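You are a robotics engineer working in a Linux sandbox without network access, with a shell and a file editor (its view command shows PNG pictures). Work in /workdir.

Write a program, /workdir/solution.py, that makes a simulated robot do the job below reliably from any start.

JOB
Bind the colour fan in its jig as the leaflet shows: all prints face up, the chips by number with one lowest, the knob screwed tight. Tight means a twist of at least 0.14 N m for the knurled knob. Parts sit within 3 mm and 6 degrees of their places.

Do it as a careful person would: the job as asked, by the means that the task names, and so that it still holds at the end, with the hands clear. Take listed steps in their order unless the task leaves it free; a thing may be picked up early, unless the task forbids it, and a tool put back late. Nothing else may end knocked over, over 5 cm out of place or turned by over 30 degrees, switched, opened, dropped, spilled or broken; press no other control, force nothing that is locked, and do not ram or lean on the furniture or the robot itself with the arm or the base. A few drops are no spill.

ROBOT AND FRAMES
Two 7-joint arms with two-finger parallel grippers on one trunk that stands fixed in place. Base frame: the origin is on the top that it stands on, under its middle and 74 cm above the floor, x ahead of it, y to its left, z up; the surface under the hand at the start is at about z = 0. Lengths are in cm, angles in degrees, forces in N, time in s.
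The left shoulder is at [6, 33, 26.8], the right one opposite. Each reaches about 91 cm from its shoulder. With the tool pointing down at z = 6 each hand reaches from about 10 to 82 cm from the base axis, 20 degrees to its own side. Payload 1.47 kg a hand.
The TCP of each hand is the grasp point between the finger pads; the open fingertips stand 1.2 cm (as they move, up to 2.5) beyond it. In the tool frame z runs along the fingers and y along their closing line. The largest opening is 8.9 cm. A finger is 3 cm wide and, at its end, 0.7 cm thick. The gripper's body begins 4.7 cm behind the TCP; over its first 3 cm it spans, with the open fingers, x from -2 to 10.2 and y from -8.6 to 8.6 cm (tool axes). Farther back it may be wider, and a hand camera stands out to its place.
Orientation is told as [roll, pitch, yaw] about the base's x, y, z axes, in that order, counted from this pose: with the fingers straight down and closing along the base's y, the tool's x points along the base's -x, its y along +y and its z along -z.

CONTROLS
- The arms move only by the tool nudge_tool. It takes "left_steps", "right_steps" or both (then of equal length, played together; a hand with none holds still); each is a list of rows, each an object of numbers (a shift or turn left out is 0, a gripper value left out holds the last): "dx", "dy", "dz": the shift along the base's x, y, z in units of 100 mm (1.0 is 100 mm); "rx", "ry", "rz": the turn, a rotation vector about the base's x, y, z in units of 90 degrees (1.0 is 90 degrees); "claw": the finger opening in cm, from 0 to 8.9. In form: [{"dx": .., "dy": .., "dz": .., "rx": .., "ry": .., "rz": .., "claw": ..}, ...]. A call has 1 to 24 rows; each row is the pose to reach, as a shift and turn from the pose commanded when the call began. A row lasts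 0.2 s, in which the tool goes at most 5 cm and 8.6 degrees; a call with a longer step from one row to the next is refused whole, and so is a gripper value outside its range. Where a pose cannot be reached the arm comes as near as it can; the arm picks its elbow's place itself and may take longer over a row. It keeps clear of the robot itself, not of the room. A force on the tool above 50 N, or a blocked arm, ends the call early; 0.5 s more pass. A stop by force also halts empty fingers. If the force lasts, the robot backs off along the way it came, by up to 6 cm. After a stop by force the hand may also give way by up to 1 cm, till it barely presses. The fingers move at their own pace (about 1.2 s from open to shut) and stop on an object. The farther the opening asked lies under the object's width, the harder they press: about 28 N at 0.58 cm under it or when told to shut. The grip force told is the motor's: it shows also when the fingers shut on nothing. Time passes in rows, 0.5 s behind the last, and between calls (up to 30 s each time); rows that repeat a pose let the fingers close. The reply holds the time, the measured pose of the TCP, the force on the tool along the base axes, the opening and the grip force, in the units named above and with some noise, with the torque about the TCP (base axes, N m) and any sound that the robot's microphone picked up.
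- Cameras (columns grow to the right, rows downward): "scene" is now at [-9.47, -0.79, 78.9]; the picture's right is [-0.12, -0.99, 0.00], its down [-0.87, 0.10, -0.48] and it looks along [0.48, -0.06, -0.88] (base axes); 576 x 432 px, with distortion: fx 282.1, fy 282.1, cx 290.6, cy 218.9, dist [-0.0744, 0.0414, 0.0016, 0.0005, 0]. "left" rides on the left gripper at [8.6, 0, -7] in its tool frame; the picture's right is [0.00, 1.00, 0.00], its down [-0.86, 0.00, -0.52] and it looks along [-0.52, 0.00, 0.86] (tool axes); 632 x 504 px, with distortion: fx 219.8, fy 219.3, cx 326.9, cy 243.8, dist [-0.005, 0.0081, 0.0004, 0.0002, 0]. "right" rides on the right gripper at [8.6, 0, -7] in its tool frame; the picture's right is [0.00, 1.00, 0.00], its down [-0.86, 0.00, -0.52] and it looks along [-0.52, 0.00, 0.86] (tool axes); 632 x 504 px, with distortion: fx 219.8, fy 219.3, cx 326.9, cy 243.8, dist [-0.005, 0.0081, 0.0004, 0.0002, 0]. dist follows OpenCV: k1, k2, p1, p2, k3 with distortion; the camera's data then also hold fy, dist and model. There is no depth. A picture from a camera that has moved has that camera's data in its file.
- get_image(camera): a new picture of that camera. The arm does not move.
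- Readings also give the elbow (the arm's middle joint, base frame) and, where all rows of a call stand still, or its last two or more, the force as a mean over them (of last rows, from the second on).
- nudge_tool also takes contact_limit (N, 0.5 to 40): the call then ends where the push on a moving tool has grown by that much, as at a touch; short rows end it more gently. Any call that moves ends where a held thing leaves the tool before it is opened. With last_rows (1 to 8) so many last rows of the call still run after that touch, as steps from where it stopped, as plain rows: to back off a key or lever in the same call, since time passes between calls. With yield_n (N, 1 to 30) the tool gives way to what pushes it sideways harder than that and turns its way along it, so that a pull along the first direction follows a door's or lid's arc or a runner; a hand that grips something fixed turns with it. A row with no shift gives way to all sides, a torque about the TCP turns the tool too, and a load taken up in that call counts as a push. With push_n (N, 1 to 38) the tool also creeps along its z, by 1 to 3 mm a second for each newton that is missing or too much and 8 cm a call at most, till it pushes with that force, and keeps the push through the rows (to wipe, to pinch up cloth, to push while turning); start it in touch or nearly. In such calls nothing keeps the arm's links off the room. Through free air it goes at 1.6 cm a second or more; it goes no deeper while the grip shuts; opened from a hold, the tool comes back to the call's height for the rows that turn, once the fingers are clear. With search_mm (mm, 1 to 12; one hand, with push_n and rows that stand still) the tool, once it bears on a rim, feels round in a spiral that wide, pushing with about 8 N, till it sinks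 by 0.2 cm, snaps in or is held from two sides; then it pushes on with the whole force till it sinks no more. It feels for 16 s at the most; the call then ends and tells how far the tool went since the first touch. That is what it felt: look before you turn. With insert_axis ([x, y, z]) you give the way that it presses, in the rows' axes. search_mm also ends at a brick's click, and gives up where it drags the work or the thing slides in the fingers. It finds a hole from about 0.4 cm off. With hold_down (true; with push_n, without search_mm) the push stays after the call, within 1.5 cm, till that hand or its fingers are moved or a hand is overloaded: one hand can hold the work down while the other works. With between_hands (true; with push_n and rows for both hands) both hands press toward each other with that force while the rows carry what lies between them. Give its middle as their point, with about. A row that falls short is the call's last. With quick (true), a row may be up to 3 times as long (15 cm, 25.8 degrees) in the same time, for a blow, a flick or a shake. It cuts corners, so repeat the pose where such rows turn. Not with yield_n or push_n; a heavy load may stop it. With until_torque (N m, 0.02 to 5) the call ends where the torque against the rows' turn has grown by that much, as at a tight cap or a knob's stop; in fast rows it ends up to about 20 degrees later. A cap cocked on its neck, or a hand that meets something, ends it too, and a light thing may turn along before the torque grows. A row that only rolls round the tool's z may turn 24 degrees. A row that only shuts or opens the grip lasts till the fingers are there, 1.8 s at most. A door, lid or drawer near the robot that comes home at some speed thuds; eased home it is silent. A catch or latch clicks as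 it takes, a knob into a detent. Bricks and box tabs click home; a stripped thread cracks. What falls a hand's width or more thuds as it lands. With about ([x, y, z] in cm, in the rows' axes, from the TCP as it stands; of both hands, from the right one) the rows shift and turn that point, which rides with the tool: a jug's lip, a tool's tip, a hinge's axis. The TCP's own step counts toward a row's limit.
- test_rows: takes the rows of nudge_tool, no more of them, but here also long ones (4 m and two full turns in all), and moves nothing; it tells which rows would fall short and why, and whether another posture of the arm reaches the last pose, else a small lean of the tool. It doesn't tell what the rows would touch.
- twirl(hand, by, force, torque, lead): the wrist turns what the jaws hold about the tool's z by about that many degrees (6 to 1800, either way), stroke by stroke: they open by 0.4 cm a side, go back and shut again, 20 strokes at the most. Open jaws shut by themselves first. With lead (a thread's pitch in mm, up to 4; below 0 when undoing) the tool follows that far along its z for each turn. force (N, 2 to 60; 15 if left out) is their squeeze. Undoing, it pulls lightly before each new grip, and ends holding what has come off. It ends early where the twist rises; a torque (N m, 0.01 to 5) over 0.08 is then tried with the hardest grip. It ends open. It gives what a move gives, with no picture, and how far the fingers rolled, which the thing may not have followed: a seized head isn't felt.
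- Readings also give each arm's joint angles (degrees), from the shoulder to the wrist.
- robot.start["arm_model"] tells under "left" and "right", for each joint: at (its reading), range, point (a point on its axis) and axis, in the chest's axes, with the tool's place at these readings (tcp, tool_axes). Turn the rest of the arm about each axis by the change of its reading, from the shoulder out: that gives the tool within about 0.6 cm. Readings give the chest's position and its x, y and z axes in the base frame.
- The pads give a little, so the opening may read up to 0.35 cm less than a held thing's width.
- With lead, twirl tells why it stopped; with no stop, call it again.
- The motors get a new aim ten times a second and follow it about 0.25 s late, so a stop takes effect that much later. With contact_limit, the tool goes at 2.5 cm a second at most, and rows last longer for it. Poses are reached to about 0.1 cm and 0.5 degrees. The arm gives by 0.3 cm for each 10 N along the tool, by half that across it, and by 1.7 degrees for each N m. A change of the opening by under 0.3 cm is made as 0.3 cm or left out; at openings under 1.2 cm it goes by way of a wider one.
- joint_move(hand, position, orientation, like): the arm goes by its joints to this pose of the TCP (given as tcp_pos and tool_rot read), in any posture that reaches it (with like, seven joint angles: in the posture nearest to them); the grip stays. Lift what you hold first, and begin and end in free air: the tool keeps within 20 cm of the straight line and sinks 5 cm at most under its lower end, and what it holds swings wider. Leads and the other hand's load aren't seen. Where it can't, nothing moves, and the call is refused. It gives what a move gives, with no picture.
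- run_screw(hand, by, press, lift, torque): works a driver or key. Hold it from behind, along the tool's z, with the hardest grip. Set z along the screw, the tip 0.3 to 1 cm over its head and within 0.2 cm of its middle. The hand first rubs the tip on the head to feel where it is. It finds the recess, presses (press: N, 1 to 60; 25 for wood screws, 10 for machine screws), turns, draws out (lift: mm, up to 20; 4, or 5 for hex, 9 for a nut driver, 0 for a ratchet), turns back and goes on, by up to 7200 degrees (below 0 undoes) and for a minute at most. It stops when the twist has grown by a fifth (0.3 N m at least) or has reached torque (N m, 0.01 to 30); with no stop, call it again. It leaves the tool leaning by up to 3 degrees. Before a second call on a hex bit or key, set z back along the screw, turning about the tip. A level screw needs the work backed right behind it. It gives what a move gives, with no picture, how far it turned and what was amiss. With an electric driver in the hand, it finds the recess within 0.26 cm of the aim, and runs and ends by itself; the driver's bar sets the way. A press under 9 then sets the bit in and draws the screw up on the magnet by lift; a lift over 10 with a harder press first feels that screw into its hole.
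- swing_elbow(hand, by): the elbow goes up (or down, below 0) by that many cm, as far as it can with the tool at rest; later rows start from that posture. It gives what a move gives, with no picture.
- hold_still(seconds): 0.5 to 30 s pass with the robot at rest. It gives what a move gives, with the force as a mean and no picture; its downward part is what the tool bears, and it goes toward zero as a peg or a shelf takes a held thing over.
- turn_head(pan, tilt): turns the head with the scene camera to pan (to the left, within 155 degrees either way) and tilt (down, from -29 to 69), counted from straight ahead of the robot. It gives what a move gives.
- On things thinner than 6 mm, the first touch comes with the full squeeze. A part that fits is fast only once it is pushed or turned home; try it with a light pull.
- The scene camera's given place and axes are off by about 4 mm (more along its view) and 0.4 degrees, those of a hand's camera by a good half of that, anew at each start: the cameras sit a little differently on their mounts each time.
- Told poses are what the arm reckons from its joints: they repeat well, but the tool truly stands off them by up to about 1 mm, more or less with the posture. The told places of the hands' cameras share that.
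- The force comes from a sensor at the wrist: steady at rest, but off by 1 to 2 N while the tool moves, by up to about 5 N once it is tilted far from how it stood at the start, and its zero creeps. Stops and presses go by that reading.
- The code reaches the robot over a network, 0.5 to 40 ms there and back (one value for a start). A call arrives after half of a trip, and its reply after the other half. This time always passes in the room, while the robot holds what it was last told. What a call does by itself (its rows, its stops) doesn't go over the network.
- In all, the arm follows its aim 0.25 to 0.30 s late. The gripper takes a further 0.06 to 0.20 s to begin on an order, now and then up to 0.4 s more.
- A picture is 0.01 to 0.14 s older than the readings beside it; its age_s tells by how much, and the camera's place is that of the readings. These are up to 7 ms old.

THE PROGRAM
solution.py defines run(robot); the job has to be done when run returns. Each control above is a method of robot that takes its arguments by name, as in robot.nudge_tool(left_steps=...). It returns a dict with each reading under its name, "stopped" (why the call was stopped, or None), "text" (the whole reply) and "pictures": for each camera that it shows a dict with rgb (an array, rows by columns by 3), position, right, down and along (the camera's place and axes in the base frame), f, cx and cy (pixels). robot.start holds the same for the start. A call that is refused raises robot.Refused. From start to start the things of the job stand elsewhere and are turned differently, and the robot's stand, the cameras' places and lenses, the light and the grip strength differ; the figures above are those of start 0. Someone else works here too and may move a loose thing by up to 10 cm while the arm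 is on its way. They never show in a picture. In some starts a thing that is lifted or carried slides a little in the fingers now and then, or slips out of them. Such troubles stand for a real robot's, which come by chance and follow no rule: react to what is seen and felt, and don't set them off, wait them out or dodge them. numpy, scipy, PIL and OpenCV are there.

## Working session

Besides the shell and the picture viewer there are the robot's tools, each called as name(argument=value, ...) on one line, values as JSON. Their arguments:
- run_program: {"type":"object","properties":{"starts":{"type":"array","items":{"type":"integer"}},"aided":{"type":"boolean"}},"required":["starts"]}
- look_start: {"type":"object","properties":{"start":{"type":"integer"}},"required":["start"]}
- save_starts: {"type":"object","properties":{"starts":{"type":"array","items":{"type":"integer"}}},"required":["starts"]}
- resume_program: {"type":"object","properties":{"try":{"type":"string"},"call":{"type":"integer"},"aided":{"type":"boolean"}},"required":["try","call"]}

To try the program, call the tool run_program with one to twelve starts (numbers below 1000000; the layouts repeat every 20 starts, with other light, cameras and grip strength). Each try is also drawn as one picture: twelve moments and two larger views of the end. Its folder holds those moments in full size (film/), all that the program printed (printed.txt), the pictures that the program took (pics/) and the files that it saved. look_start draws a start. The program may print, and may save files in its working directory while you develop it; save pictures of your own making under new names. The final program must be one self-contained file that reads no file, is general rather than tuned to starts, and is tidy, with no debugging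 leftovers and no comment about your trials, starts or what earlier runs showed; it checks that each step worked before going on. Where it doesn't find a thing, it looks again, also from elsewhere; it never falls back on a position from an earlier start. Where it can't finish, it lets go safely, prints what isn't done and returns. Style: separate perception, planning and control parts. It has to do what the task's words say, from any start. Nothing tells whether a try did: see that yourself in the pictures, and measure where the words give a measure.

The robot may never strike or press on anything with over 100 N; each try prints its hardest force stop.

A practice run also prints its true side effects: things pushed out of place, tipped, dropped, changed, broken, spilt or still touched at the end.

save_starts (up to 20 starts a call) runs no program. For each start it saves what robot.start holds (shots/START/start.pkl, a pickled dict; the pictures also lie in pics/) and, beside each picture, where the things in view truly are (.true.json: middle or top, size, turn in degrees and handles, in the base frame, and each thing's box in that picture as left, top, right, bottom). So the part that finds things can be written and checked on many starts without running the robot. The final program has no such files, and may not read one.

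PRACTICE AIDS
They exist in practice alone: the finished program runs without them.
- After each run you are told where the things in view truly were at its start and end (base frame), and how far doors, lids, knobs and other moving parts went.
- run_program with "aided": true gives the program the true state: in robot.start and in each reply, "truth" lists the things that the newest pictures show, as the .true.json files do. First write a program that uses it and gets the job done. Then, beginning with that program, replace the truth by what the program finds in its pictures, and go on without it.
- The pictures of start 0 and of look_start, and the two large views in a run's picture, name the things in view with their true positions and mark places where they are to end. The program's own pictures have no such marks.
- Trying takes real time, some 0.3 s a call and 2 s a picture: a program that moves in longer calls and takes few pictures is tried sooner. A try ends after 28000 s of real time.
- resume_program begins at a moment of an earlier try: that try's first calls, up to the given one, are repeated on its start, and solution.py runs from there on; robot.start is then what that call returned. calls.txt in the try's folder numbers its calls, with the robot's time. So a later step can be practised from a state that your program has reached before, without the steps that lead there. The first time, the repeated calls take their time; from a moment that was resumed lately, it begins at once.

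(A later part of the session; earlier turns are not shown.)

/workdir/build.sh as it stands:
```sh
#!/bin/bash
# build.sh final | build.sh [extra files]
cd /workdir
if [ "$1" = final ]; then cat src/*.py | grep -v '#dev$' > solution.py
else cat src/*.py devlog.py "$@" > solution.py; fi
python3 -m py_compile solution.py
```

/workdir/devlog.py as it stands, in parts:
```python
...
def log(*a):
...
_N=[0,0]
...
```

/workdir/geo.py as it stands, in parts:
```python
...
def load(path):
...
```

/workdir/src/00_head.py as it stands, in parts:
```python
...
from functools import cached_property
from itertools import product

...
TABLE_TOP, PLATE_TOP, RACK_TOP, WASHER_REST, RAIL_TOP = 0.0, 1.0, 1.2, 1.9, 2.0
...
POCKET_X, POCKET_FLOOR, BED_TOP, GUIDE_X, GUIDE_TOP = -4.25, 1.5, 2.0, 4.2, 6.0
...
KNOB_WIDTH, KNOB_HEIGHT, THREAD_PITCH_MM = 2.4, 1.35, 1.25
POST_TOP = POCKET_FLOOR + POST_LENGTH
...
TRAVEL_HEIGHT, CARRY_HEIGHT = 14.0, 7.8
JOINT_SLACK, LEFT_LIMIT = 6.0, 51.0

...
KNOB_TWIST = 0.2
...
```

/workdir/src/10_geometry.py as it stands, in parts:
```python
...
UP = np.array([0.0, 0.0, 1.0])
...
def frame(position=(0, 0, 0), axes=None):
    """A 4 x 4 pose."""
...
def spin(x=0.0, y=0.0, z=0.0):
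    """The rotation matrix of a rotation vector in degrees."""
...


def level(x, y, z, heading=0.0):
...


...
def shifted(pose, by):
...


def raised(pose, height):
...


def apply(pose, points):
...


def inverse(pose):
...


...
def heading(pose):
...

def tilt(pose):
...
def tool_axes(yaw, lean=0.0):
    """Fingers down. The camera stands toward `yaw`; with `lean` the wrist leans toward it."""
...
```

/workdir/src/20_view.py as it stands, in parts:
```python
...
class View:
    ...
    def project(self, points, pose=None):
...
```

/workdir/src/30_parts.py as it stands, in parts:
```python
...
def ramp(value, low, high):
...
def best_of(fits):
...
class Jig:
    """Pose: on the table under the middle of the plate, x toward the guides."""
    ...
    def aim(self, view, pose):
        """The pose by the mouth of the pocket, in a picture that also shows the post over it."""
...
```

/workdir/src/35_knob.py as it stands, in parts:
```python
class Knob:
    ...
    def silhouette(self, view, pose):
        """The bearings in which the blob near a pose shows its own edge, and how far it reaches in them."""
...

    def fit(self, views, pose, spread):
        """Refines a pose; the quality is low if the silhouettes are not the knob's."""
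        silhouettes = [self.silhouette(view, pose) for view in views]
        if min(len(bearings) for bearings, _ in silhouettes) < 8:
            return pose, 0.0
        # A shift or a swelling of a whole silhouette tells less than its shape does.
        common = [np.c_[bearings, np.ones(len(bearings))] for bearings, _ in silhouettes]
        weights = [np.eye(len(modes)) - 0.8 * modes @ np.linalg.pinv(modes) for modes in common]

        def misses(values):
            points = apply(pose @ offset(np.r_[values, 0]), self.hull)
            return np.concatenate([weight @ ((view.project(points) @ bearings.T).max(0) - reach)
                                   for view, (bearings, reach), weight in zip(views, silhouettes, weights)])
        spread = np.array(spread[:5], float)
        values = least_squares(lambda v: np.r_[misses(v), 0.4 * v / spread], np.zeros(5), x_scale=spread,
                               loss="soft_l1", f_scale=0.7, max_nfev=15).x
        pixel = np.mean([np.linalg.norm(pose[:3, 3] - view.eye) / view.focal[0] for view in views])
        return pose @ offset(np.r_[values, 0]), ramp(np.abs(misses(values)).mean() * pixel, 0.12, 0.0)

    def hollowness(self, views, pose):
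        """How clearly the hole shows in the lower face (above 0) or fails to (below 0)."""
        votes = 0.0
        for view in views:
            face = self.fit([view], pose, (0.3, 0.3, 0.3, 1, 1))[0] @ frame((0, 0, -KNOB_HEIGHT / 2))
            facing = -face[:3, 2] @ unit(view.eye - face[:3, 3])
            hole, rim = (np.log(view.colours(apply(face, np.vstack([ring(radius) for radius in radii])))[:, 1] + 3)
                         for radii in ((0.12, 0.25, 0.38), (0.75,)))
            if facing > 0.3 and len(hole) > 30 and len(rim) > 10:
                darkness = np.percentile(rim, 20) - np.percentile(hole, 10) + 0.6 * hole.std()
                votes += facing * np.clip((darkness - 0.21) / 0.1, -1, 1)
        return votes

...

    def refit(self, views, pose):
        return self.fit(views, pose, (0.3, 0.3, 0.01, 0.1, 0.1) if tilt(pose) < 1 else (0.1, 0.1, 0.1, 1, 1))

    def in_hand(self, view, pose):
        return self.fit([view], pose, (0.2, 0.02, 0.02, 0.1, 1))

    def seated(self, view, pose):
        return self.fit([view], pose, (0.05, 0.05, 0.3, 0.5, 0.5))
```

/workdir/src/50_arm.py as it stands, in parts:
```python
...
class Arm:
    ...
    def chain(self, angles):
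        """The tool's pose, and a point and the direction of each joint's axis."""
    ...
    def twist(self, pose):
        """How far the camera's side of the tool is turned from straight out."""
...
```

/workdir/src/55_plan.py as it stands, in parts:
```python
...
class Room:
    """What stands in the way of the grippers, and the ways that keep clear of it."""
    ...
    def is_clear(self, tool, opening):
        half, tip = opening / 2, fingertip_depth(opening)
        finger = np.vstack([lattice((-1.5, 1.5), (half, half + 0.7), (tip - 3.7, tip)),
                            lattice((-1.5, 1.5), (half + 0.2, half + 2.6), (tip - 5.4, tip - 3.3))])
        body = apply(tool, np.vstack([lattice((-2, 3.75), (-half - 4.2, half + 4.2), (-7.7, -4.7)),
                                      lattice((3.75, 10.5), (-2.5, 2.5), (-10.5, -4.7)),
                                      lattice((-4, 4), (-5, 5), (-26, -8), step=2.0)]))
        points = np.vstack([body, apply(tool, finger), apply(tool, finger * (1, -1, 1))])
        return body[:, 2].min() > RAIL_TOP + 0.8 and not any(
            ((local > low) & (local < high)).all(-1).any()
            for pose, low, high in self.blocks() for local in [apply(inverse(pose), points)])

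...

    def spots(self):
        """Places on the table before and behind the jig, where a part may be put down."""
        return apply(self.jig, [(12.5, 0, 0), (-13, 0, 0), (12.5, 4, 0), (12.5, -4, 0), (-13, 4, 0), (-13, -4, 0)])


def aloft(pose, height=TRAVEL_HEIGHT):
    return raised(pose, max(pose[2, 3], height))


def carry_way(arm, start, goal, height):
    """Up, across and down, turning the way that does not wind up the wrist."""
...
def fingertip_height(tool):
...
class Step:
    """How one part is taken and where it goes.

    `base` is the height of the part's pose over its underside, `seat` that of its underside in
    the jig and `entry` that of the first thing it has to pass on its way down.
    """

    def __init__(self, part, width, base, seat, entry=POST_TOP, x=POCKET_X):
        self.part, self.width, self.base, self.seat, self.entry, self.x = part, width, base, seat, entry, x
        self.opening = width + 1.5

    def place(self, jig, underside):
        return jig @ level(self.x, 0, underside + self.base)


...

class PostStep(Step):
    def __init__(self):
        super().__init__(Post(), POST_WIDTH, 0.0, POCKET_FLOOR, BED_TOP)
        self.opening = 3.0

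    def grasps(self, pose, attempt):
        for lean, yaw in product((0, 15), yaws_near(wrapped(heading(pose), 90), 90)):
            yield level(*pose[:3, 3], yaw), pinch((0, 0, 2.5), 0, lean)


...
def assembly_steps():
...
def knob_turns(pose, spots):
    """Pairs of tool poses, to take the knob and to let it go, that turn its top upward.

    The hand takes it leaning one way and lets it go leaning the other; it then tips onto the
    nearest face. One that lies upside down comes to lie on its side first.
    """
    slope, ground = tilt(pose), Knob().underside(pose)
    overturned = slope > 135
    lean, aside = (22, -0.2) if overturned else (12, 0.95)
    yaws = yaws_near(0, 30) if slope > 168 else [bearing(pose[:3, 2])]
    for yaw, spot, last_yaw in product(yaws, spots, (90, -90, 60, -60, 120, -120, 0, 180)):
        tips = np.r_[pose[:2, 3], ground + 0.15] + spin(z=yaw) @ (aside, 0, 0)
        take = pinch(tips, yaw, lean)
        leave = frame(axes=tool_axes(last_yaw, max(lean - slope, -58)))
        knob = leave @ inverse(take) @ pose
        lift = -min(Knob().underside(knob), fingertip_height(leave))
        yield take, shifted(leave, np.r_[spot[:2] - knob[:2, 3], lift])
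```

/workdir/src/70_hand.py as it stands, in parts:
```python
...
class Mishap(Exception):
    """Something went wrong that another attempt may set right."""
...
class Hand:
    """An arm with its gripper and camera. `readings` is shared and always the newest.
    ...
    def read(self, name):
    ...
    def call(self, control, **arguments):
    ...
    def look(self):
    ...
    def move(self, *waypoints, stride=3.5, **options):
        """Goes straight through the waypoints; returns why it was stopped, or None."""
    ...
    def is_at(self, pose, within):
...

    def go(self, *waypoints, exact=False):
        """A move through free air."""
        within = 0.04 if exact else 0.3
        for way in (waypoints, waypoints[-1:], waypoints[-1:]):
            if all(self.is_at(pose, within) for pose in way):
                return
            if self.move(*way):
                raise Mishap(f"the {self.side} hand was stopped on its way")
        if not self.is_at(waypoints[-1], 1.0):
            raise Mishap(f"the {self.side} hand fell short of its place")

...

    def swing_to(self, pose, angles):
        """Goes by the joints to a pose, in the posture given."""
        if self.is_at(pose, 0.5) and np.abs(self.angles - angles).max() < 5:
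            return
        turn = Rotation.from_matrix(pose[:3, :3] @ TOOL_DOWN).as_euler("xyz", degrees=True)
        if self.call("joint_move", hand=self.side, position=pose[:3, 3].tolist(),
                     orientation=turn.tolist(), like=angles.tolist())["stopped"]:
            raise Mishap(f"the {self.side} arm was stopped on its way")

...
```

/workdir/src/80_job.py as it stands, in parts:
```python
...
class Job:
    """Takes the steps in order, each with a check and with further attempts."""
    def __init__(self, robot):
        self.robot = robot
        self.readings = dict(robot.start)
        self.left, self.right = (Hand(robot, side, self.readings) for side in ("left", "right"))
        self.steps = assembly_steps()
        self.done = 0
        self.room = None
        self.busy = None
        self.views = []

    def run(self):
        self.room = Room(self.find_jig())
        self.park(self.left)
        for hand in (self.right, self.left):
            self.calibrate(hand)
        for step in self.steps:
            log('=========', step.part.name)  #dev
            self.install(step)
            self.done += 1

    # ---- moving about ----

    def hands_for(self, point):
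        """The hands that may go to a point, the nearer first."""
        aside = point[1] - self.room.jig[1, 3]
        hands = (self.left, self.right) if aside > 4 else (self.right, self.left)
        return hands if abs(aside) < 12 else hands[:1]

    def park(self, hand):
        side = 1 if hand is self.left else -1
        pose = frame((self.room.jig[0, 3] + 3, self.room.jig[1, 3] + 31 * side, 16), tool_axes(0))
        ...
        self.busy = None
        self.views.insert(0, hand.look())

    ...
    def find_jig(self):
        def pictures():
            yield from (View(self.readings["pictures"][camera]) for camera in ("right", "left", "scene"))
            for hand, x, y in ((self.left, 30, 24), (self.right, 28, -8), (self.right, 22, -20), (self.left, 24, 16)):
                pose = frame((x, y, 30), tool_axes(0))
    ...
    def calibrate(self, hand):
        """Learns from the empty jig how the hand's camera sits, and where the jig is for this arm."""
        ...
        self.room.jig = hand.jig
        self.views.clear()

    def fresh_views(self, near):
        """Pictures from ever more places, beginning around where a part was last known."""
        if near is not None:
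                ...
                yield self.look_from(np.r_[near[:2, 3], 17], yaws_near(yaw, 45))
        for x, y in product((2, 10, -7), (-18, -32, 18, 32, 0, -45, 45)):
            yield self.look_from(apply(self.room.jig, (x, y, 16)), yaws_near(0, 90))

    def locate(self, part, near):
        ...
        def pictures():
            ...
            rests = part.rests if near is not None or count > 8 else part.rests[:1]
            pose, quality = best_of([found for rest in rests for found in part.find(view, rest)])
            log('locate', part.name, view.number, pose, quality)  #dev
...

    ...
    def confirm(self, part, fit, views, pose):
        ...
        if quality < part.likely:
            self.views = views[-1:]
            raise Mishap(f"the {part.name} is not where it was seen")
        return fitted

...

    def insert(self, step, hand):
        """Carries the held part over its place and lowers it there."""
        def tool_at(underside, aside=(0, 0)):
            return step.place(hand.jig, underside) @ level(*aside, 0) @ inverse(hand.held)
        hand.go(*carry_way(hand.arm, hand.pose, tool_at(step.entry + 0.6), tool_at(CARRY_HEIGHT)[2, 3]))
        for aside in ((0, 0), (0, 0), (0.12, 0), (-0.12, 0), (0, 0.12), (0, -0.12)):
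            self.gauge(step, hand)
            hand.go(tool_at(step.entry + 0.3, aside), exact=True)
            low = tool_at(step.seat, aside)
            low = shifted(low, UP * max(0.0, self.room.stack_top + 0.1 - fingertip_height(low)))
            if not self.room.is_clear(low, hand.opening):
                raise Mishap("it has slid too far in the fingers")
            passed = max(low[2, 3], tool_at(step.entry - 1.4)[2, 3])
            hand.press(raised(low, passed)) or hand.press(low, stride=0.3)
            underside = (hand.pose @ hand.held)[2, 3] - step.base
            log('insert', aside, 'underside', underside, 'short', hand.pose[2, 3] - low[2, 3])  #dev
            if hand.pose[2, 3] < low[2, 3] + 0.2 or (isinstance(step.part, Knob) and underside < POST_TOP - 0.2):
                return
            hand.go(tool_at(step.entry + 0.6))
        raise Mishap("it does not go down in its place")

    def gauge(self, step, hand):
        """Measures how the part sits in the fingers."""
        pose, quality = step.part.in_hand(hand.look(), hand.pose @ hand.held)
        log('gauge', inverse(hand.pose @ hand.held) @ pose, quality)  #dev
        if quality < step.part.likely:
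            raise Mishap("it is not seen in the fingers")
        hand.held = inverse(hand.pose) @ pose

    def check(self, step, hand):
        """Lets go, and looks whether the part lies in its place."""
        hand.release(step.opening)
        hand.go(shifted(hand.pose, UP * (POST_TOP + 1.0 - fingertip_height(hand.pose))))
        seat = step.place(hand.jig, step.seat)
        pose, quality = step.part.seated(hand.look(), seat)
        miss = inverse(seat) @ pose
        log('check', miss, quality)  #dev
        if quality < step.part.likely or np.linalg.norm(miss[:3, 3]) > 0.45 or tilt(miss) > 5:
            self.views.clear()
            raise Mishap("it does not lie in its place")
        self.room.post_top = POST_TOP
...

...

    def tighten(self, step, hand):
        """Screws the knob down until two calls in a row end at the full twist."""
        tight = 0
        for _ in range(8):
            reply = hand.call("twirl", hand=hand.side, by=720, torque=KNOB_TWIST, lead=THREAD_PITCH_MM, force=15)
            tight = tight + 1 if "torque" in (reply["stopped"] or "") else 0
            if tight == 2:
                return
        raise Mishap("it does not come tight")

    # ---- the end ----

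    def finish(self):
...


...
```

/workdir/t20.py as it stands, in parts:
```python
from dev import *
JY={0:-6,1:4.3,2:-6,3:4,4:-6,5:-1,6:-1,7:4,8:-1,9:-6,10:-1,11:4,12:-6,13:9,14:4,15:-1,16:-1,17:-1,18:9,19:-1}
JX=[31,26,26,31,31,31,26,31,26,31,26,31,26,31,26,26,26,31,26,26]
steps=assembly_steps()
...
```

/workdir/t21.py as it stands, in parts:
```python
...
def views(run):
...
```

```bash
cd /workdir; cat > edit.py <<'E'
def sub(f,a,b,n=1):
    f='src/'+f if not f.startswith(('src','dev')) else f
    s=open(f).read(); assert s.count(a)>=1,(f,a); open(f,'w').write(s.replace(a,b) if n==0 else s.replace(a,b,n))
def cut(f,a,b,new):
    f='src/'+f if not f.startswith(('src','dev')) else f
    s=open(f).read(); i=s.index(a); j=s.index(b,i+1) if b else len(s); open(f,'w').write(s[:i]+new+s[j:])
E
python3 - <<'E'
from edit import *
k='35_knob.py'
cut(k,'    def fit(self, views, pose, spread):','    def hollowness','''    def fit(self, views, pose, spread):
        """Refines a pose by a shift (base axes) and a tilt; the quality is low if the shapes differ."""
        silhouettes = [self.silhouette(view, pose) for view in views]
        if min(len(bearings) for bearings, _ in silhouettes) < 8:
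            return pose, 0.0
        # A shift or a swelling of a whole silhouette tells less than its shape does.
        common = [np.c_[bearings, np.ones(len(bearings))] for bearings, _ in silhouettes]
        weights = [np.eye(len(modes)) - 0.8 * modes @ np.linalg.pinv(modes) for modes in common]

        def moved(values):
            return shifted(pose, values[:3]) @ frame(axes=spin(*values[3:]))

        def misses(values):
            points = apply(moved(values), self.hull)
            return np.concatenate([weight @ ((view.project(points) @ bearings.T).max(0) - reach)
                                   for view, (bearings, reach), weight in zip(views, silhouettes, weights)])
        spread = np.array(spread, float)
        values = least_squares(lambda v: np.r_[misses(v), 0.4 * v / spread], np.zeros(5), x_scale=spread,
                               loss="soft_l1", f_scale=0.7, max_nfev=15).x
        pixel = np.mean([np.linalg.norm(pose[:3, 3] - view.eye) / view.focal[0] for view in views])
        return moved(values), ramp(np.abs(misses(values)).mean() * pixel, 0.13, 0.0)

''')
cut(k,'    def refit(self','    def seated','''    def refit(self, views, pose):
        doubt = 0.1 if tilt(pose) < 1 else 6
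        return self.fit(views, pose, (0.3, 0.3, 0.01, doubt, doubt))

    def in_hand(self, view, pose):
        return self.fit([view], pose, (0.2, 0.2, 0.02, 0.5, 0.5))

''')
p='55_plan.py'
cut(p,'    def spots(self):','def aloft','''    def spots(self):
        """Places on the table between the jig and the leaflet, where a part may be put down."""
        return apply(self.jig, [(12.5, 0, 0), (12.5, -4, 0), (12.5, 4, 0)])


''')
sub(p,"for yaw, spot, last_yaw in product(yaws, spots, (90, -90, 60, -60, 120, -120, 0, 180)):","for spot, last_yaw, yaw in product(spots, (90, -90, 60, -60, 120, -120, 0, 180), yaws):")
sub(p,"        return body[:, 2].min() > RAIL_TOP + 0.8 and not any(","        return body[:, 2].min() > RAIL_TOP + 0.8 and np.hypot(*body.T[:2]).min() > TRUNK_RADIUS and not any(")
sub('00_head.py',"JOINT_SLACK, LEFT_LIMIT = 6.0, 51.0","JOINT_SLACK, LEFT_LIMIT, TRUNK_RADIUS = 6.0, 51.0, 11.0")
sub(p,'''    `base` is the height of the part's pose over its underside, `seat` that of its underside in
    the jig and `entry` that of the first thing it has to pass on its way down.
    """
''','''    `base` is the height of the part's pose over its underside, `seat` that of its underside in
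    the jig and `entry` that of the first thing it has to pass on its way down. `probes` are the
    shifts with which it is offered, one after the other.
    """

    probes = 0.2 * np.array([(0, 0), (0, 0), (1, 0), (-1, 0), (0, 1), (0, -1)])
''')
sub(p,'''class PostStep(Step):
''','''class PostStep(Step):
    probes = 0.1 * np.array([(0, 0), (0, 0), (1, 0), (-1, 0), (0, 1), (0, -1), (1, 1), (-1, -1), (1, -1), (-1, 1),
                             (2, 0), (-2, 0)])

''')
h='70_hand.py'
cut(h,'    def go(self','    def swing_to','''    def go(self, *waypoints):
        """A move through free air."""
        if all(self.is_at(pose, 0.15) for pose in waypoints):
            return
        for way in (waypoints, waypoints[-1:]):
            if self.move(*way):
                raise Mishap(f"the {self.side} hand was stopped on its way")
            if self.is_at(waypoints[-1], 0.5):
                return
        raise Mishap(f"the {self.side} hand fell short of its place")

    def press(self, *waypoints, stride=0.12, force=3):
        """A slow move that ends at a touch; tells whether it did."""
        return bool(self.move(*waypoints, stride=stride, contact_limit=force))

''')
j='80_job.py'
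cut(j,'    def insert(self','    def check','''    def insert(self, step, hand):
        """Carries the held part over its place and lowers it there."""
        def tool_at(underside, aside=(0, 0)):
            return step.place(hand.jig, underside) @ level(*aside, 0) @ inverse(hand.held)
        hand.go(*carry_way(hand.arm, hand.pose, tool_at(step.entry + 0.6), tool_at(CARRY_HEIGHT)[2, 3]))
        for count, aside in enumerate(step.probes):
            view = self.gauge(step, hand)
            if isinstance(step, PostStep) and count == 0:
                hand.jig = Jig().aim(view, hand.jig)
            if self.lower(step, hand, tool_at(step.entry + 0.35, aside), tool_at(step.seat)[2, 3]):
                return
            hand.go(shifted(hand.pose, 0.7 * UP))
            hand.go(tool_at(step.entry + 0.6))
        raise Mishap("it does not go down in its place")

    def lower(self, step, hand, start, height):
        """Lowers the tool from a pose to a height; tells whether the held part went home."""
        hand.go(start)
        eye = apply(hand.held, (POCKET_X - step.x, 0, -step.base))
        start = shifted(hand.pose, apply(start, eye) - apply(hand.pose, eye))
        low = raised(start, height)
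        low = shifted(low, UP * max(0.0, self.room.stack_top + 0.1 - fingertip_height(low)))
        if not self.room.is_clear(low, hand.opening):
            raise Mishap("it has slid too far in the fingers")
        entered = raised(start, max(low[2, 3], start[2, 3] - 1.7))
        if not hand.press(start, entered) and entered[2, 3] > low[2, 3]:
            hand.press(low, stride=0.3)
        underside = apply(hand.pose, eye)[2]
        log('insert', 'underside', underside, 'short', hand.pose[2, 3] - low[2, 3], inverse(hand.jig @ level(POCKET_X, 0, 0)) @ hand.pose @ hand.held @ level(POCKET_X - step.x, 0, 0))  #dev
        return hand.pose[2, 3] < low[2, 3] + 0.2 or (isinstance(step.part, Knob) and underside < POST_TOP - 0.2)

    def gauge(self, step, hand):
        """Measures how the part sits in the fingers; returns the picture."""
        view = hand.look()
        pose, quality = step.part.in_hand(view, hand.pose @ hand.held)
        log('gauge', inverse(hand.pose @ hand.held) @ pose, quality)  #dev
        if quality < step.part.likely:
            raise Mishap("it is not seen in the fingers")
        hand.held = inverse(hand.pose) @ pose
        return view

''')
sub(j,"        self.views.insert(0, hand.look())","        self.overviews[hand.side] = hand.look()")
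sub(j,"        self.views = []\n","        self.overviews = {}\n")
sub(j,"        self.views.clear()\n\n    def fresh","\n    def fresh")
sub(j,"for x, y in product((2, 10, -7), (-18, -32, 18, 32, 0, -45, 45)):","for x, y in product((11, 2, -7), (-30, -15, 30, 15, 0, -45, 45)):")
cut(j,"        def pictures():\n            yield from list(self.views)","            pose, quality = best_of([found for rest",'''        known = list(self.overviews.values()) if near is None else []
        for count, view in enumerate(chain(known, filter(None, self.fresh_views(near)))):
            rests = part.rests if near is not None or count > 8 else part.rests[:1]
''')
sub(j,"            self.views = views[-1:]\n","")
sub(j,"            self.views.clear()\n","",0)
sub('00_head.py',"from itertools import product","from itertools import chain, product")
sub(j,'''        self.room = Room(self.find_jig())
        self.park(self.left)
        for hand in (self.right, self.left):
            self.calibrate(hand)
        for step in self.steps:
            log('=========', step.part.name)  #dev
''','''        self.prepare()
        for step in self.steps[self.done:]:
            log('=========', step.part.name); checkpoint(self)  #dev
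''')
sub(j,'''    # ---- moving about ----
''','''    def prepare(self):
        self.room = Room(self.find_jig())
        self.park(self.left)
        for hand in (self.right, self.left):
            self.calibrate(hand)
        for view in self.overviews.values():
            view.pose = view.told @ (self.left if view is self.overviews["left"] else self.right).mount

    # ---- moving about ----
''')
cut(j,"        for view in self.overviews.values():","    # ---- moving","        self.park(self.left)\n\n")
cut(j,"    def tighten","    # ---- the end",'''    def tighten(self, step, hand):
        """Screws the knob down until two calls in a row end at the full twist."""
        hand.held, tight = None, 0
        for _ in range(8):
            reply = hand.call("twirl", hand=hand.side, by=720, torque=KNOB_TWIST, lead=THREAD_PITCH_MM, force=15)
            tight = tight + 1 if "torque" in (reply["stopped"] or "") else 0
            if tight == 2:
                return
            hand.go(frame(apply(hand.jig, (POCKET_X, 0, hand.pose[2, 3])), tool_axes(heading(hand.pose))))
        raise Mishap("it does not come tight")

''')
E
cat >> devlog.py <<'E'

import os as _os
def checkpoint(job):
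    _pk.dump(dict(done=job.done,room=job.room.__dict__,busy=job.busy and job.busy.side,hands={h.side:(h.mount,h.jig,h.camera) for h in (job.left,job.right)},call=_N[0]),open('ck%02d.pkl'%job.done,'wb'))
def resume_from(folder,done,start):
    """Replaces Job's start by a saved state."""
    def init(self,robot):
        self.robot=robot; self.readings=_pk.load(open(f'/workdir/shots/{start}/start.pkl','rb'))
        self.left,self.right=(Hand(robot,s,self.readings) for s in('left','right'))
        ck=_pk.load(open(f'/workdir/runs/{folder}/ck{done:02d}.pkl','rb'))
        self.steps=assembly_steps(); self.done=ck['done']; self.overviews={}
        self.room=Room(ck['room']['jig']); self.room.__dict__.update(ck['room'])
        for h in (self.left,self.right): h.mount,h.jig,h.camera=ck['hands'][h.side]
        self.busy=ck['busy'] and getattr(self,ck['busy'])
        self.readings.update({k:v for k,v in robot.start.items() if k!='arm_model'}); self.right.call('hold_still',seconds=0.5)
    Job.__init__=init; Job.prepare=lambda self:None
E
python3 -c "
import numpy as np
exec(open('/workdir/src/00_head.py').read()); exec(open('/workdir/src/10_geometry.py').read())
print(heading(frame(axes=tool_axes(30))))"; sed -n '/def prepare/,/moving about/p' src/80_job.py; sed -i 's/^JY={0:-6,1:4.3/JY={0:-6,1:4/' t20.py; python3 t20.py
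```

```text
30.00000000000001
    def prepare(self):
        self.room = Room(self.find_jig())
        self.park(self.left)
        for hand in (self.right, self.left):
            self.calibrate(hand)
        self.park(self.left)

    # ---- moving about ----
0 0 0 0 0 0 0 1 0 0 0 0 0 0 0 0 0 [True, True] [1, 0, 5, 0] 1.8
1 0 0 0 1 0 0 1 1 0 0 1 0 1 0 1 0 [True, True] [1, 1, 5, 0] 2.3
2 0 0 1 0 0 0 2 1 0 1 0 0 1 0 2 0 [True, True] [1, 0, 5, 0] 2.4
3 0 0 0 0 0 0 1 0 0 0 0 0 1 0 0 0 [True, True] [1, 0, 5, 0] 1.5
4 0 0 0 0 0 0 1 0 0 0 0 0 1 0 0 0 [True, True] [1, 0, 5, 0] 1.6
5 0 0 0 0 0 0 1 0 0 0 0 0 1 0 0 0 [True, True] [1, 0, 5, 0] 1.6
6 0 0 1 1 0 0 1 1 0 0 0 0 1 0 1 0 [True, True] [1, 0, 5, 0] 2.0
7 0 0 0 0 0 0 0 2 0 0 0 0 0 0 1 0 [True, True] [1, 0, 5, 0] 1.6
8 0 0 1 0 0 0 1 1 0 0 0 0 1 0 1 0 [True, True] [1, 0, 5, 0] 2.1
9 0 0 1 0 0 0 0 0 0 1 0 0 0 0 1 0 [True, True] [1, 0, 5, 0] 1.7
10 0 0 1 1 0 0 1 2 0 0 0 0 1 0 2 0 [True, True] [1, 0, 5, 0] 1.9
11 0 0 0 0 0 0 1 0 0 0 0 0 1 0 0 0 [True, True] [1, 0, 5, 0] 1.3
12 0 0 1 0 0 0 1 1 0 1 0 0 1 0 2 0 [True, True] [1, 0, 5, 0] 1.6
13 0 0 0 1 0 0 1 1 0 0 0 0 1 0 0 0 [True, True] [10, 0, 5, 0] 1.6
14 0 0 1 1 0 0 1 2 0 0 1 0 1 0 2 0 [True, True] [1, 1, 5, 0] 2.3
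15 0 0 1 0 0 0 1 1 0 0 0 0 1 0 1 0 [True, True] [1, 0, 5, 0] 1.7
16 0 0 1 0 0 0 2 1 0 0 0 0 1 0 1 0 [True, True] [1, 0, 5, 0] 2.0
17 0 0 1 0 0 0 1 1 0 0 0 0 1 0 1 0 [True, True] [1, 0, 5, 0] 1.9
18 0 0 0 2 0 0 2 1 0 0 2 0 2 0 0 0 [True, True] [9, 0, 5, 0] 2.4
19 0 0 1 0 0 0 1 2 0 0 0 0 1 0 2 0 [True, True] [1, 0, 5, 0] 1.9
```

```bash
cd /workdir; ./build.sh
```

```text
(no output)
```

run_program(starts=[13,9,37,26])

```text
start 13: the program ran to its end; ended at 871 s after 490 calls; force stops 0; side effects: none; picture: runs/018_start13/film.png
truly, at the start (base frame, cm): binding post middle [38.8, -23.9, 3.9], turned -88.0 degrees; back cover middle [39.5, 41.6, 2.2], turned -87.0 degrees; red chip middle [26.7, -11.0, 2.1], turned -88.0 degrees; orange chip middle [26.1, 27.6, 2.1], turned -87.0 degrees; yellow chip middle [40.9, -10.6, 2.1], turned -88.0 degrees; green chip middle [40.7, 21.9, 2.1], turned -87.0 degrees; teal chip middle [25.3, 40.8, 2.1], turned -87.0 degrees; blue chip middle [27.1, -24.2, 2.1], turned -88.0 degrees; purple chip middle [39.9, 35.1, 2.1], turned -87.0 degrees; pink chip middle [26.5, -4.4, 2.1], turned -88.0 degrees; brown chip middle [26.5, 21.0, 2.1], turned -87.0 degrees; grey chip middle [40.7, -4.0, 2.1], turned -88.0 degrees; silver chip middle [25.7, 34.2, 2.1], turned -87.0 degrees; white chip middle [40.3, 28.5, 2.1], turned -87.0 degrees; title cover middle [26.9, -17.6, 2.2], turned -88.0 degrees; nylon washer middle [38.1, -17.5, 2.1], turned -88.0 degrees
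truly, at the end (base frame, cm): binding post middle [26.7, 9.0, 4.2], turned -92.0 degrees; back cover middle [30.7, 9.0, 2.1], turned -90.0 degrees; red chip middle [30.6, 9.1, 2.4], turned -90.0 degrees; orange chip middle [30.7, 9.0, 2.6], turned -90.0 degrees; yellow chip middle [30.7, 9.0, 2.9], turned -90.0 degrees; green chip middle [30.7, 9.0, 3.1], turned -90.0 degrees; teal chip middle [30.7, 9.0, 3.4], turned -90.0 degrees; blue chip middle [30.7, 9.0, 3.6], turned -90.0 degrees; purple chip middle [30.7, 9.0, 3.8], turned -90.0 degrees; pink chip middle [30.7, 9.0, 4.1], turned -90.0 degrees; brown chip middle [30.6, 9.0, 4.3], turned -90.0 degrees; grey chip middle [30.7, 9.1, 4.6], turned -90.0 degrees; silver chip middle [30.7, 9.0, 4.8], turned -90.0 degrees; white chip middle [30.7, 9.1, 5.1], turned -90.0 degrees; title cover middle [30.7, 9.0, 5.3], turned -90.0 degrees; nylon washer middle [26.7, 9.0, 5.7], turned -87.0 degrees
chip 5: it slipped out of the fingers
chip 5: it slipped out of the fingers
chip 5: the fingers did not get hold of it
chip 9: the fingers did not get hold of it
The fan is bound and the knob is tight.
cpu 55 calls 490 looks 115

start 9: the program ran to its end; ended at 913 s after 540 calls; force stops 0; side effects: none; picture: runs/018_start9/film.png
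truly, at the start (base frame, cm): binding post middle [35.8, -37.7, 3.9], turned -60.0 degrees; back cover middle [41.2, 29.1, 2.2], turned -89.0 degrees; red chip middle [23.4, -30.4, 2.1], turned -71.0 degrees; orange chip middle [27.1, 15.7, 2.1], turned -89.0 degrees; yellow chip middle [36.7, -25.7, 2.1], turned -71.0 degrees; green chip middle [41.4, 9.3, 2.1], turned -89.0 degrees; teal chip middle [27.0, 28.9, 2.1], turned -89.0 degrees; blue chip middle [27.8, -42.8, 2.1], turned -71.0 degrees; purple chip middle [41.2, 22.5, 2.1], turned -89.0 degrees; pink chip middle [21.2, -24.2, 2.1], turned -71.0 degrees; brown chip middle [27.2, 9.1, 2.1], turned -89.0 degrees; grey chip middle [34.5, -19.4, 2.1], turned -71.0 degrees; silver chip middle [27.0, 22.3, 2.1], turned -89.0 degrees; white chip middle [41.3, 15.9, 2.1], turned -89.0 degrees; title cover middle [25.6, -36.6, 2.2], turned -71.0 degrees; nylon washer middle [36.2, -33.1, 2.1], turned -71.0 degrees
truly, at the end (base frame, cm): binding post middle [26.7, -6.0, 4.2], turned -93.0 degrees; back cover middle [30.7, -6.0, 2.1], turned -90.0 degrees; red chip middle [30.8, -6.0, 2.4], turned -90.0 degrees; orange chip middle [30.7, -6.0, 2.6], turned -90.0 degrees; yellow chip middle [30.7, -6.0, 2.9], turned -90.0 degrees; green chip middle [30.7, -6.0, 3.1], turned -90.0 degrees; teal chip middle [30.7, -6.0, 3.4], turned -91.0 degrees; blue chip middle [30.7, -6.0, 3.6], turned -91.0 degrees; purple chip middle [30.7, -6.0, 3.8], turned -90.0 degrees; pink chip middle [30.8, -6.0, 4.1], turned -90.0 degrees; brown chip middle [30.8, -6.0, 4.3], turned -90.0 degrees; grey chip middle [30.8, -6.0, 4.6], turned -90.0 degrees; silver chip middle [30.7, -6.0, 4.8], turned -90.0 degrees; white chip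 middle [30.7, -6.0, 5.1], turned -90.0 degrees; title cover middle [30.7, -6.0, 5.3], turned -91.0 degrees; nylon washer middle [26.7, -6.0, 5.7], turned -68.0 degrees
knob: the knob is not where it was seen
The fan is bound and the knob is tight.
cpu 103 calls 540 looks 160

start 37: the program ran to its end; ended at 744 s after 420 calls; force stops 0; side effects: none; picture: runs/018_start37/film.png
truly, at the start (base frame, cm): binding post middle [35.2, -33.9, 3.9], turned -93.0 degrees; back cover middle [37.2, 31.9, 2.2], turned -85.0 degrees; red chip middle [24.1, -20.2, 2.1], turned -93.0 degrees; orange chip middle [24.1, 17.6, 2.1], turned -85.0 degrees; yellow chip middle [38.3, -20.8, 2.1], turned -93.0 degrees; green chip middle [38.8, 12.2, 2.1], turned -85.0 degrees; teal chip middle [23.0, 30.7, 2.1], turned -85.0 degrees; blue chip middle [23.5, -33.3, 2.1], turned -93.0 degrees; purple chip middle [37.7, 25.3, 2.1], turned -85.0 degrees; pink chip middle [24.4, -13.6, 2.1], turned -93.0 degrees; brown chip middle [24.6, 11.0, 2.1], turned -85.0 degrees; grey chip middle [38.6, -14.2, 2.1], turned -93.0 degrees; silver chip middle [23.5, 24.1, 2.1], turned -85.0 degrees; white chip middle [38.2, 18.7, 2.1], turned -85.0 degrees; title cover middle [23.8, -26.7, 2.2], turned -93.0 degrees; nylon washer middle [35.0, -27.4, 2.1], turned -93.0 degrees
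truly, at the end (base frame, cm): binding post middle [26.7, -1.0, 4.2], turned -92.0 degrees; back cover middle [30.7, -1.0, 2.1], turned -90.0 degrees; red chip middle [30.7, -1.0, 2.4], turned -90.0 degrees; orange chip middle [30.7, -1.0, 2.6], turned -90.0 degrees; yellow chip middle [30.7, -1.1, 2.9], turned -90.0 degrees; green chip middle [30.7, -0.9, 3.1], turned -90.0 degrees; teal chip middle [30.7, -1.0, 3.4], turned -90.0 degrees; blue chip middle [30.7, -1.0, 3.6], turned -90.0 degrees; purple chip middle [30.7, -1.0, 3.8], turned -90.0 degrees; pink chip middle [30.7, -1.0, 4.1], turned -90.0 degrees; brown chip middle [30.7, -1.0, 4.3], turned -90.0 degrees; grey chip middle [30.7, -1.0, 4.6], turned -91.0 degrees; silver chip middle [30.7, -1.0, 4.8], turned -91.0 degrees; white chip middle [30.7, -1.0, 5.1], turned -90.0 degrees; title cover middle [30.7, -1.0, 5.3], turned -90.0 degrees; nylon washer middle [26.7, -1.0, 5.7], turned -93.0 degrees
chip 9: the chip 9 is not where it was seen
chip 12: the fingers did not get hold of it
The fan is bound and the knob is tight.
cpu 45 calls 420 looks 101

start 26: the program ran to its end; ended at 494 s after 360 calls; force stops 0; side effects: none; picture: runs/018_start26/film.png
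truly, at the start (base frame, cm): binding post middle [32.2, -30.6, 3.9], turned 23.0 degrees; back cover middle [36.4, 34.4, 2.2], turned -91.0 degrees; red chip middle [22.8, -21.1, 2.1], turned -83.0 degrees; orange chip middle [21.9, 21.6, 2.1], turned -91.0 degrees; yellow chip middle [36.9, -19.4, 2.1], turned -83.0 degrees; green chip middle [35.9, 14.6, 2.1], turned -91.0 degrees; teal chip middle [22.2, 34.8, 2.1], turned -91.0 degrees; blue chip middle [24.4, -34.2, 2.1], turned -83.0 degrees; purple chip middle [36.2, 27.8, 2.1], turned -91.0 degrees; pink chip middle [22.0, -14.6, 2.1], turned -83.0 degrees; brown chip middle [21.7, 15.0, 2.1], turned -91.0 degrees; grey chip middle [36.1, -12.9, 2.1], turned -83.0 degrees; silver chip middle [22.0, 28.2, 2.1], turned -91.0 degrees; white chip middle [36.1, 21.2, 2.1], turned -91.0 degrees; title cover middle [23.6, -27.7, 2.2], turned -83.0 degrees; nylon washer middle [34.8, -26.5, 2.1], turned -83.0 degrees
truly, at the end (base frame, cm): binding post middle [21.6, -1.0, 4.2], turned 0.0 degrees; back cover middle [25.6, -1.0, 2.1], turned -90.0 degrees; red chip middle [25.6, -1.0, 2.4], turned -90.0 degrees; orange chip middle [25.6, -1.0, 2.6], turned -90.0 degrees; yellow chip middle [25.6, -1.0, 2.9], turned -90.0 degrees; green chip middle [25.6, -1.1, 3.1], turned -90.0 degrees; teal chip middle [25.6, -1.0, 3.4], turned -90.0 degrees; blue chip middle [25.6, -0.9, 3.6], turned -90.0 degrees; purple chip middle [25.6, -1.0, 3.8], turned -90.0 degrees; pink chip middle [25.6, -1.0, 4.1], turned -90.0 degrees; brown chip middle [25.6, -1.0, 4.3], turned -90.0 degrees; grey chip middle [25.6, -1.0, 4.6], turned -90.0 degrees; silver chip middle [25.6, -1.0, 4.8], turned -90.0 degrees; white chip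 middle [25.6, -1.0, 5.1], turned -90.0 degrees; title cover middle [25.7, -1.0, 5.3], turned -90.0 degrees; nylon washer middle [21.6, -1.0, 5.7], turned -82.0 degrees
Stopped: no hand can turn the knob where it lies. Not done: knob.
cpu 35 calls 360 looks 89
```

```bash
cd /workdir; cat > hl.sh <<'E'
#!/bin/bash
# hl.sh run start from-pattern to-pattern [cols]
f=$(ls -d runs/$1*_start$2)/log.txt
sed -E 's/ q -?[0-9]+ -?[0-9]+ -?[0-9]+ -?[0-9]+ -?[0-9]+ -?[0-9]+ -?[0-9]+//; s/\{.contact_limit.: 3\}/CL/; s/ Tz [-0-9.]+//; s/ +/ /g; s/stopped in row//; s/\((left|right) hand\)//; s/; the commanded pose is now the measured one//' $f | awk -v p="$3" -v e="$4" 'on&&e!=""&&index($0,e){exit} index($0,p){on=1} on' | cut -c1-${5:-170}
E
chmod +x hl.sh; ./hl.sh 018 13 "= chip 5" "= chip 6" | grep -v "joint\|nudge t.*gap 5"; ./hl.sh 018 13 "= chip 9" "MISHAP"; ./hl.sh 018 37 "= chip 9" "= chip 10" | grep -v "#"; ./hl.sh 018 37 "= chip 12" "= title" | head -24
```

```text
========= chip 5
locate chip 5 32 (25.40 40.76 2.40 | 0.0 0.0 3.1) 1.0
 #159 look left v040 
confirm chip 5 (25.40 40.76 2.40 | 0.0 0.0 3.1) -> (25.30 40.74 2.24 | 0.0 0.0 3.2) 1.0
 #161 l nudge CL t 229.7 25.81 40.74 4.31 | -0.4 0.0 -177.1 F 0.4 -0.1 0.1 gap 5.12 0.1 
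 #162 l nudge t 231.8 25.81 40.74 4.31 | -0.4 0.0 -177.0 F 0.2 -0.1 0.4 gap 3.6 16.0 
 #163 l nudge t 233.5 26.6 36.0 10.18 | -0.2 0.2 -177.6 F 0.1 0.0 0.1 gap 3.12 0.1 STOP  4 : the held thing left the tool 
MISHAP chip 5 it slipped out of the fingers
 #164 l nudge t 234.7 26.54 35.99 14.0 | -0.2 0.2 -177.5 F 0.1 -0.1 -0.1 gap 3.12 0.0 
 #166 look left v041 
locate chip 5 41 (25.07 41.15 2.41 | 0.0 0.0 6.5) 1.0
 #170 look left v042 
confirm chip 5 (25.07 41.15 2.41 | 0.0 0.0 6.5) -> (25.02 41.20 2.24 | 0.0 0.0 6.6) 1.0
 #172 l nudge CL t 245.6 24.9 41.22 4.46 | -0.2 -11.9 -173.1 F 0.0 0.0 0.0 gap 5.12 0.0 
 #173 l nudge t 247.7 24.9 41.22 4.46 | -0.2 -11.9 -173.2 F 0.1 0.0 0.3 gap 3.6 16.1 
 #174 l nudge t 250.4 28.41 20.86 10.22 | 0.0 -12.2 -177.8 F 0.0 0.3 -0.3 gap 3.24 0.0 STOP  9 : the held thing left the tool 
MISHAP chip 5 it slipped out of the fingers
 #175 l nudge t 251.6 28.45 20.89 14.02 | 0.0 -12.2 -177.7 F 0.1 0.0 0.0 gap 3.24 0.1 
 #177 look left v043 
locate chip 5 43 (28.46 23.99 2.73 | 0.0 0.0 4.2) 1.0
 #181 look left v044 
confirm chip 5 (28.46 23.99 2.73 | 0.0 0.0 4.2) -> (28.40 24.06 2.24 | 0.0 0.0 4.8) 0.68
 #183 l nudge CL t 262.8 30.18 24.18 4.31 | -0.1 0.0 -174.9 F 0.3 0.2 0.6 gap 5.12 0.0 
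 #184 l nudge t 265.1 30.26 24.2 4.74 | 0.1 0.1 -175.1 F -0.9 -1.3 5.0 gap 3.24 2.5 STOP  2 : the held thing left the tool 
 #185 l nudge t 266.9 30.24 24.19 4.77 | 0.2 0.1 -175.0 F 0.1 0.1 -0.2 gap 4.8 0.1 
MISHAP chip 5 the fingers did not get hold of it
 #186 l nudge t 268.3 30.25 24.19 13.8 | 0.2 0.1 -175.0 F -0.1 -0.2 0.1 gap 4.8 0.1 
 #188 look left v045 
locate chip 5 45 (28.40 24.36 2.74 | 0.0 0.0 4.3) 1.0
 #192 look left v046 
confirm chip 5 (28.40 24.36 2.74 | 0.0 0.0 4.3) -> (28.32 24.39 2.24 | 0.0 0.0 4.1) 0.73
 #194 l nudge CL t 279.0 28.88 24.45 4.31 | -0.4 0.1 -176.2 F 0.0 0.1 0.3 gap 5.08 0.1 
 #195 l nudge t 280.6 28.99 24.44 4.5 | -0.2 0.4 -176.3 F -0.5 -1.2 5.4 gap 3.6 18.0 
 #196 l nudge t 283.2 31.19 8.84 9.92 | 0.0 0.0 179.3 F 0.2 0.2 -0.2 gap 3.6 18.2 
 #197 look left v047 
gauge (0.05 -0.09 0.18 | -0.2 1.6 -0.8) 0.98
 #198 l nudge t 284.2 31.23 8.97 9.69 | -0.5 2.0 -179.9 F -0.1 -0.1 -0.1 gap 3.6 18.8 
 #199 l nudge CL t 288.2 31.17 8.88 7.96 | -0.5 1.9 -179.9 F 0.1 0.0 -0.2 gap 3.6 18.0 
 #200 l nudge CL t 290.4 31.14 8.91 5.91 | -0.5 1.9 -179.9 F 0.3 0.1 -0.1 gap 3.6 18.0 
insert underside 3.58 short -0.0 (-0.05 -0.00 3.82 | 0.1 0.1 -0.0)
 #203 look left v048 
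check (0.00 0.00 0.18 | -0.1 -0.1 0.1) 0.94
========= chip 9
locate chip 9 57 (25.72 32.79 2.28 | 0.0 0.0 22.5) 0.11
locate chip 9 53 (30.64 -7.87 2.22 | 0.0 0.0 94.1) 0.0
 #261 r nudge t 381.1 31.19 9.03 13.94 | -0.1 0.2 179.7 F -0.3 0.5 -0.2 gap 5.12 0.0 
 #262 r joint t 382.9 41.68 -21.27 16.02 | 0.0 0.2 -179.9 F -0.5 0.0 -0.5 gap 5.12 0.0 
 #263 look right v062 
locate chip 9 62 (44.67 -7.37 2.10 | 0.0 0.0 98.5) 0.0
 #264 r joint t 385.8 41.8 -6.34 15.95 | 0.1 0.2 -179.9 F -0.4 0.4 -0.4 gap 5.12 0.1 
 #265 look right v063 
locate chip 9 63 (25.35 18.82 2.32 | 0.0 0.0 -19.2) 0.41
 #266 r joint t 388.9 33.88 -22.18 15.94 | 0.0 -0.1 -179.7 F -0.6 0.3 -0.1 gap 5.12 0.1 
 #267 look right v064 
 #268 l joint t 390.1 42.13 38.8 15.94 | 0.0 -0.1 -180.0 F 0.0 -0.1 -0.1 gap 5.12 0.1 
 #269 look left v065 
locate chip 9 65 (25.77 19.71 2.36 | 0.0 0.0 -30.2) 0.75
 #270 l joint t 393.1 41.95 23.87 16.03 | 0.1 0.1 -179.9 F 0.2 0.0 0.1 gap 5.12 0.1 
 #271 look left v066 
locate chip 9 66 (36.76 31.92 2.39 | 0.0 0.0 -94.7) 0.0
 #272 l joint t 396.5 33.98 39.82 16.0 | -0.1 0.0 179.7 F 0.2 0.1 0.0 gap 5.12 0.0 
 #273 look left v067 
 #274 r joint t 399.1 41.88 8.7 16.06 | 0.1 0.1 179.9 F -0.5 0.4 -0.3 gap 5.12 0.0 
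 #275 look right v068 
locate chip 9 68 (40.91 -2.80 2.07 | 0.0 0.0 -18.2) 0.0
 #276 r joint t 402.1 41.61 -36.39 15.99 | -0.1 0.1 179.8 F -0.4 0.4 -0.5 gap 5.12 0.0 
 #277 r nudge t 403.8 41.63 -36.06 15.99 | 0.1 0.0 -179.6 F -0.4 0.3 -0.6 gap 5.12 0.1 
 #278 look right v069 
locate chip 9 69 (40.76 -18.85 2.25 | 0.0 0.0 147.2) 0.0
 #279 r joint t 406.4 32.7 -21.19 16.02 | 0.2 0.0 179.9 F 0.0 0.2 -0.3 gap 5.12 0.2 
 #280 look right v070 
locate chip 9 70 (40.49 -4.83 2.46 | 0.0 0.0 11.4) 0.0
 #281 r joint t 409.4 32.8 -6.21 16.02 | 0.0 -0.2 180.0 F -0.6 0.1 0.0 gap 5.12 0.2 
 #282 look right v071 
locate chip 9 71 (25.69 19.42 2.38 | 0.0 0.0 -28.9) 0.94
 #283 r joint t 413.6 33.95 -22.16 16.01 | 0.0 -0.2 180.0 F -0.5 0.4 -0.5 gap 5.12 0.0 
 #284 look right v072 
 #285 l joint t 415.3 26.12 19.09 13.98 | -0.3 -0.2 150.9 F 0.1 0.0 -0.1 gap 5.12 0.1 
 #286 l nudge t 416.5 26.13 19.29 8.98 | 0.3 0.0 151.1 F 0.4 0.6 0.1 gap 5.12 0.1 
 #287 look left v073 
confirm chip 9 (25.69 19.42 2.38 | 0.0 0.0 -28.9) -> (25.74 19.45 2.24 | 0.0 0.0 -29.2) 0.88
 #288 l nudge t 417.6 26.25 19.13 5.96 | 0.3 0.1 151.1 F 0.2 0.2 0.0 gap 5.12 0.1 
 #289 l nudge CL t 419.7 26.16 19.2 4.32 | -0.3 0.3 150.6 F 0.3 0.1 -0.1 gap 5.12 0.1 
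 #290 l nudge t 421.6 26.25 19.1 4.7 | -0.4 0.2 150.6 F -2.0 -0.4 10.5 gap 3.08 6.5 
 #291 l nudge t 423.9 26.25 19.12 4.75 | -0.5 0.2 150.6 F 0.0 0.1 0.0 gap 4.76 0.1 
========= chip 9
locate chip 9 55 (31.87 11.57 2.18 | 0.0 0.0 -171.4) 0.0
locate chip 9 51 (38.61 -14.15 2.47 | 0.0 0.0 -2.6) 0.0
locate chip 9 59 (38.59 -14.03 2.41 | 0.0 0.0 -2.7) 0.0
locate chip 9 60 (24.36 11.44 2.17 | 0.0 0.0 3.9) 0.8
confirm chip 9 (24.36 11.44 2.17 | 0.0 0.0 3.9) -> (24.26 11.07 1.77 | -0.2 3.6 5.4) 0.45
MISHAP chip 9 the chip 9 is not where it was seen
locate chip 9 63 (24.69 11.04 2.50 | 0.0 0.0 4.8) 0.81
confirm chip 9 (24.69 11.04 2.50 | 0.0 0.0 4.8) -> (24.57 11.07 2.24 | 0.0 0.0 4.7) 0.67
gauge (0.11 0.10 0.23 | 0.1 -0.0 0.6) 0.92
insert underside 4.66 short -0.04 (0.01 0.01 4.90 | -0.1 0.1 0.2)
check (0.06 0.01 0.29 | -0.1 -0.6 -0.1) 0.85
========= chip 12
locate chip 12 67 (38.32 18.87 2.58 | 0.0 0.0 4.9) 0.99
 #290 l nudge t 405.5 31.5 -1.04 13.95 | 0.3 -11.8 179.5 F 0.1 0.3 -0.4 gap 5.13 0.1 
 #291 l joint t 406.9 38.83 18.92 13.94 | 0.2 0.2 -175.0 F 0.2 0.4 0.1 gap 5.13 0.0 
 #292 l nudge t 408.0 38.77 18.87 9.25 | -0.2 -0.1 -175.1 F 0.1 0.2 0.0 gap 5.13 0.0 
 #293 look left v075 
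confirm chip 12 (38.32 18.87 2.58 | 0.0 0.0 4.9) -> (38.36 18.83 2.67 | 0.0 0.0 4.8) 1.0
 #294 l nudge t 409.1 38.93 18.83 6.4 | -0.2 -0.1 -175.0 F 0.4 0.3 -0.2 gap 5.13 0.1 
 #295 l nudge CL t 411.2 38.84 18.9 4.75 | 0.2 0.0 -175.4 F 0.2 0.7 0.0 gap 5.13 0.0 
 #296 l nudge t 412.8 38.83 18.89 4.74 | 0.2 0.0 -175.4 F 0.3 0.8 0.0 gap 3.13 0.1 
 #297 l nudge t 414.1 38.83 18.89 4.74 | 0.2 0.0 -175.4 F 0.2 0.8 0.0 gap 4.83 0.1 
MISHAP chip 12 the fingers did not get hold of it
 #298 l nudge t 415.5 38.78 18.91 14.05 | 0.2 0.0 -175.4 F 0.5 0.4 -0.2 gap 4.83 0.0 
 #299 l joint t 416.4 38.32 18.88 17.02 | 0.2 0.1 -179.8 F 0.1 0.5 -0.1 gap 4.83 0.1 
 #300 look left v076 
locate chip 12 76 (38.35 18.79 2.67 | 0.0 0.0 4.8) 1.0
 #301 l nudge t 419.7 38.32 18.9 16.99 | 0.2 -0.1 -179.8 F 0.1 0.4 -0.2 gap 5.13 0.1 
 #302 l joint t 420.6 37.65 18.72 13.95 | 0.1 -0.1 -175.1 F 0.3 0.2 -0.1 gap 5.13 0.1 
 #303 l nudge t 421.8 37.66 18.68 9.31 | 0.2 -0.1 -175.1 F -0.1 0.6 0.0 gap 5.13 0.0 
 #304 look left v077 
confirm chip 12 (38.35 18.79 2.67 | 0.0 0.0 4.8) -> (38.07 18.81 2.24 | 0.0 0.0 5.0) 0.59
 #305 l nudge t 422.8 37.34 18.84 6.04 | -0.3 0.2 -175.1 F 0.3 0.5 0.2 gap 5.13 0.0 
 #306 l nudge CL t 425.0 37.37 18.71 4.29 | 0.2 -0.1 -175.1 F 0.2 0.5 -0.1 gap 5.13 0.0 
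 #307 l nudge t 427.1 37.37 18.71 4.29 | 0.2 -0.1 -175.2 F 0.2 0.6 0.2 gap 3.6 15.7 
```

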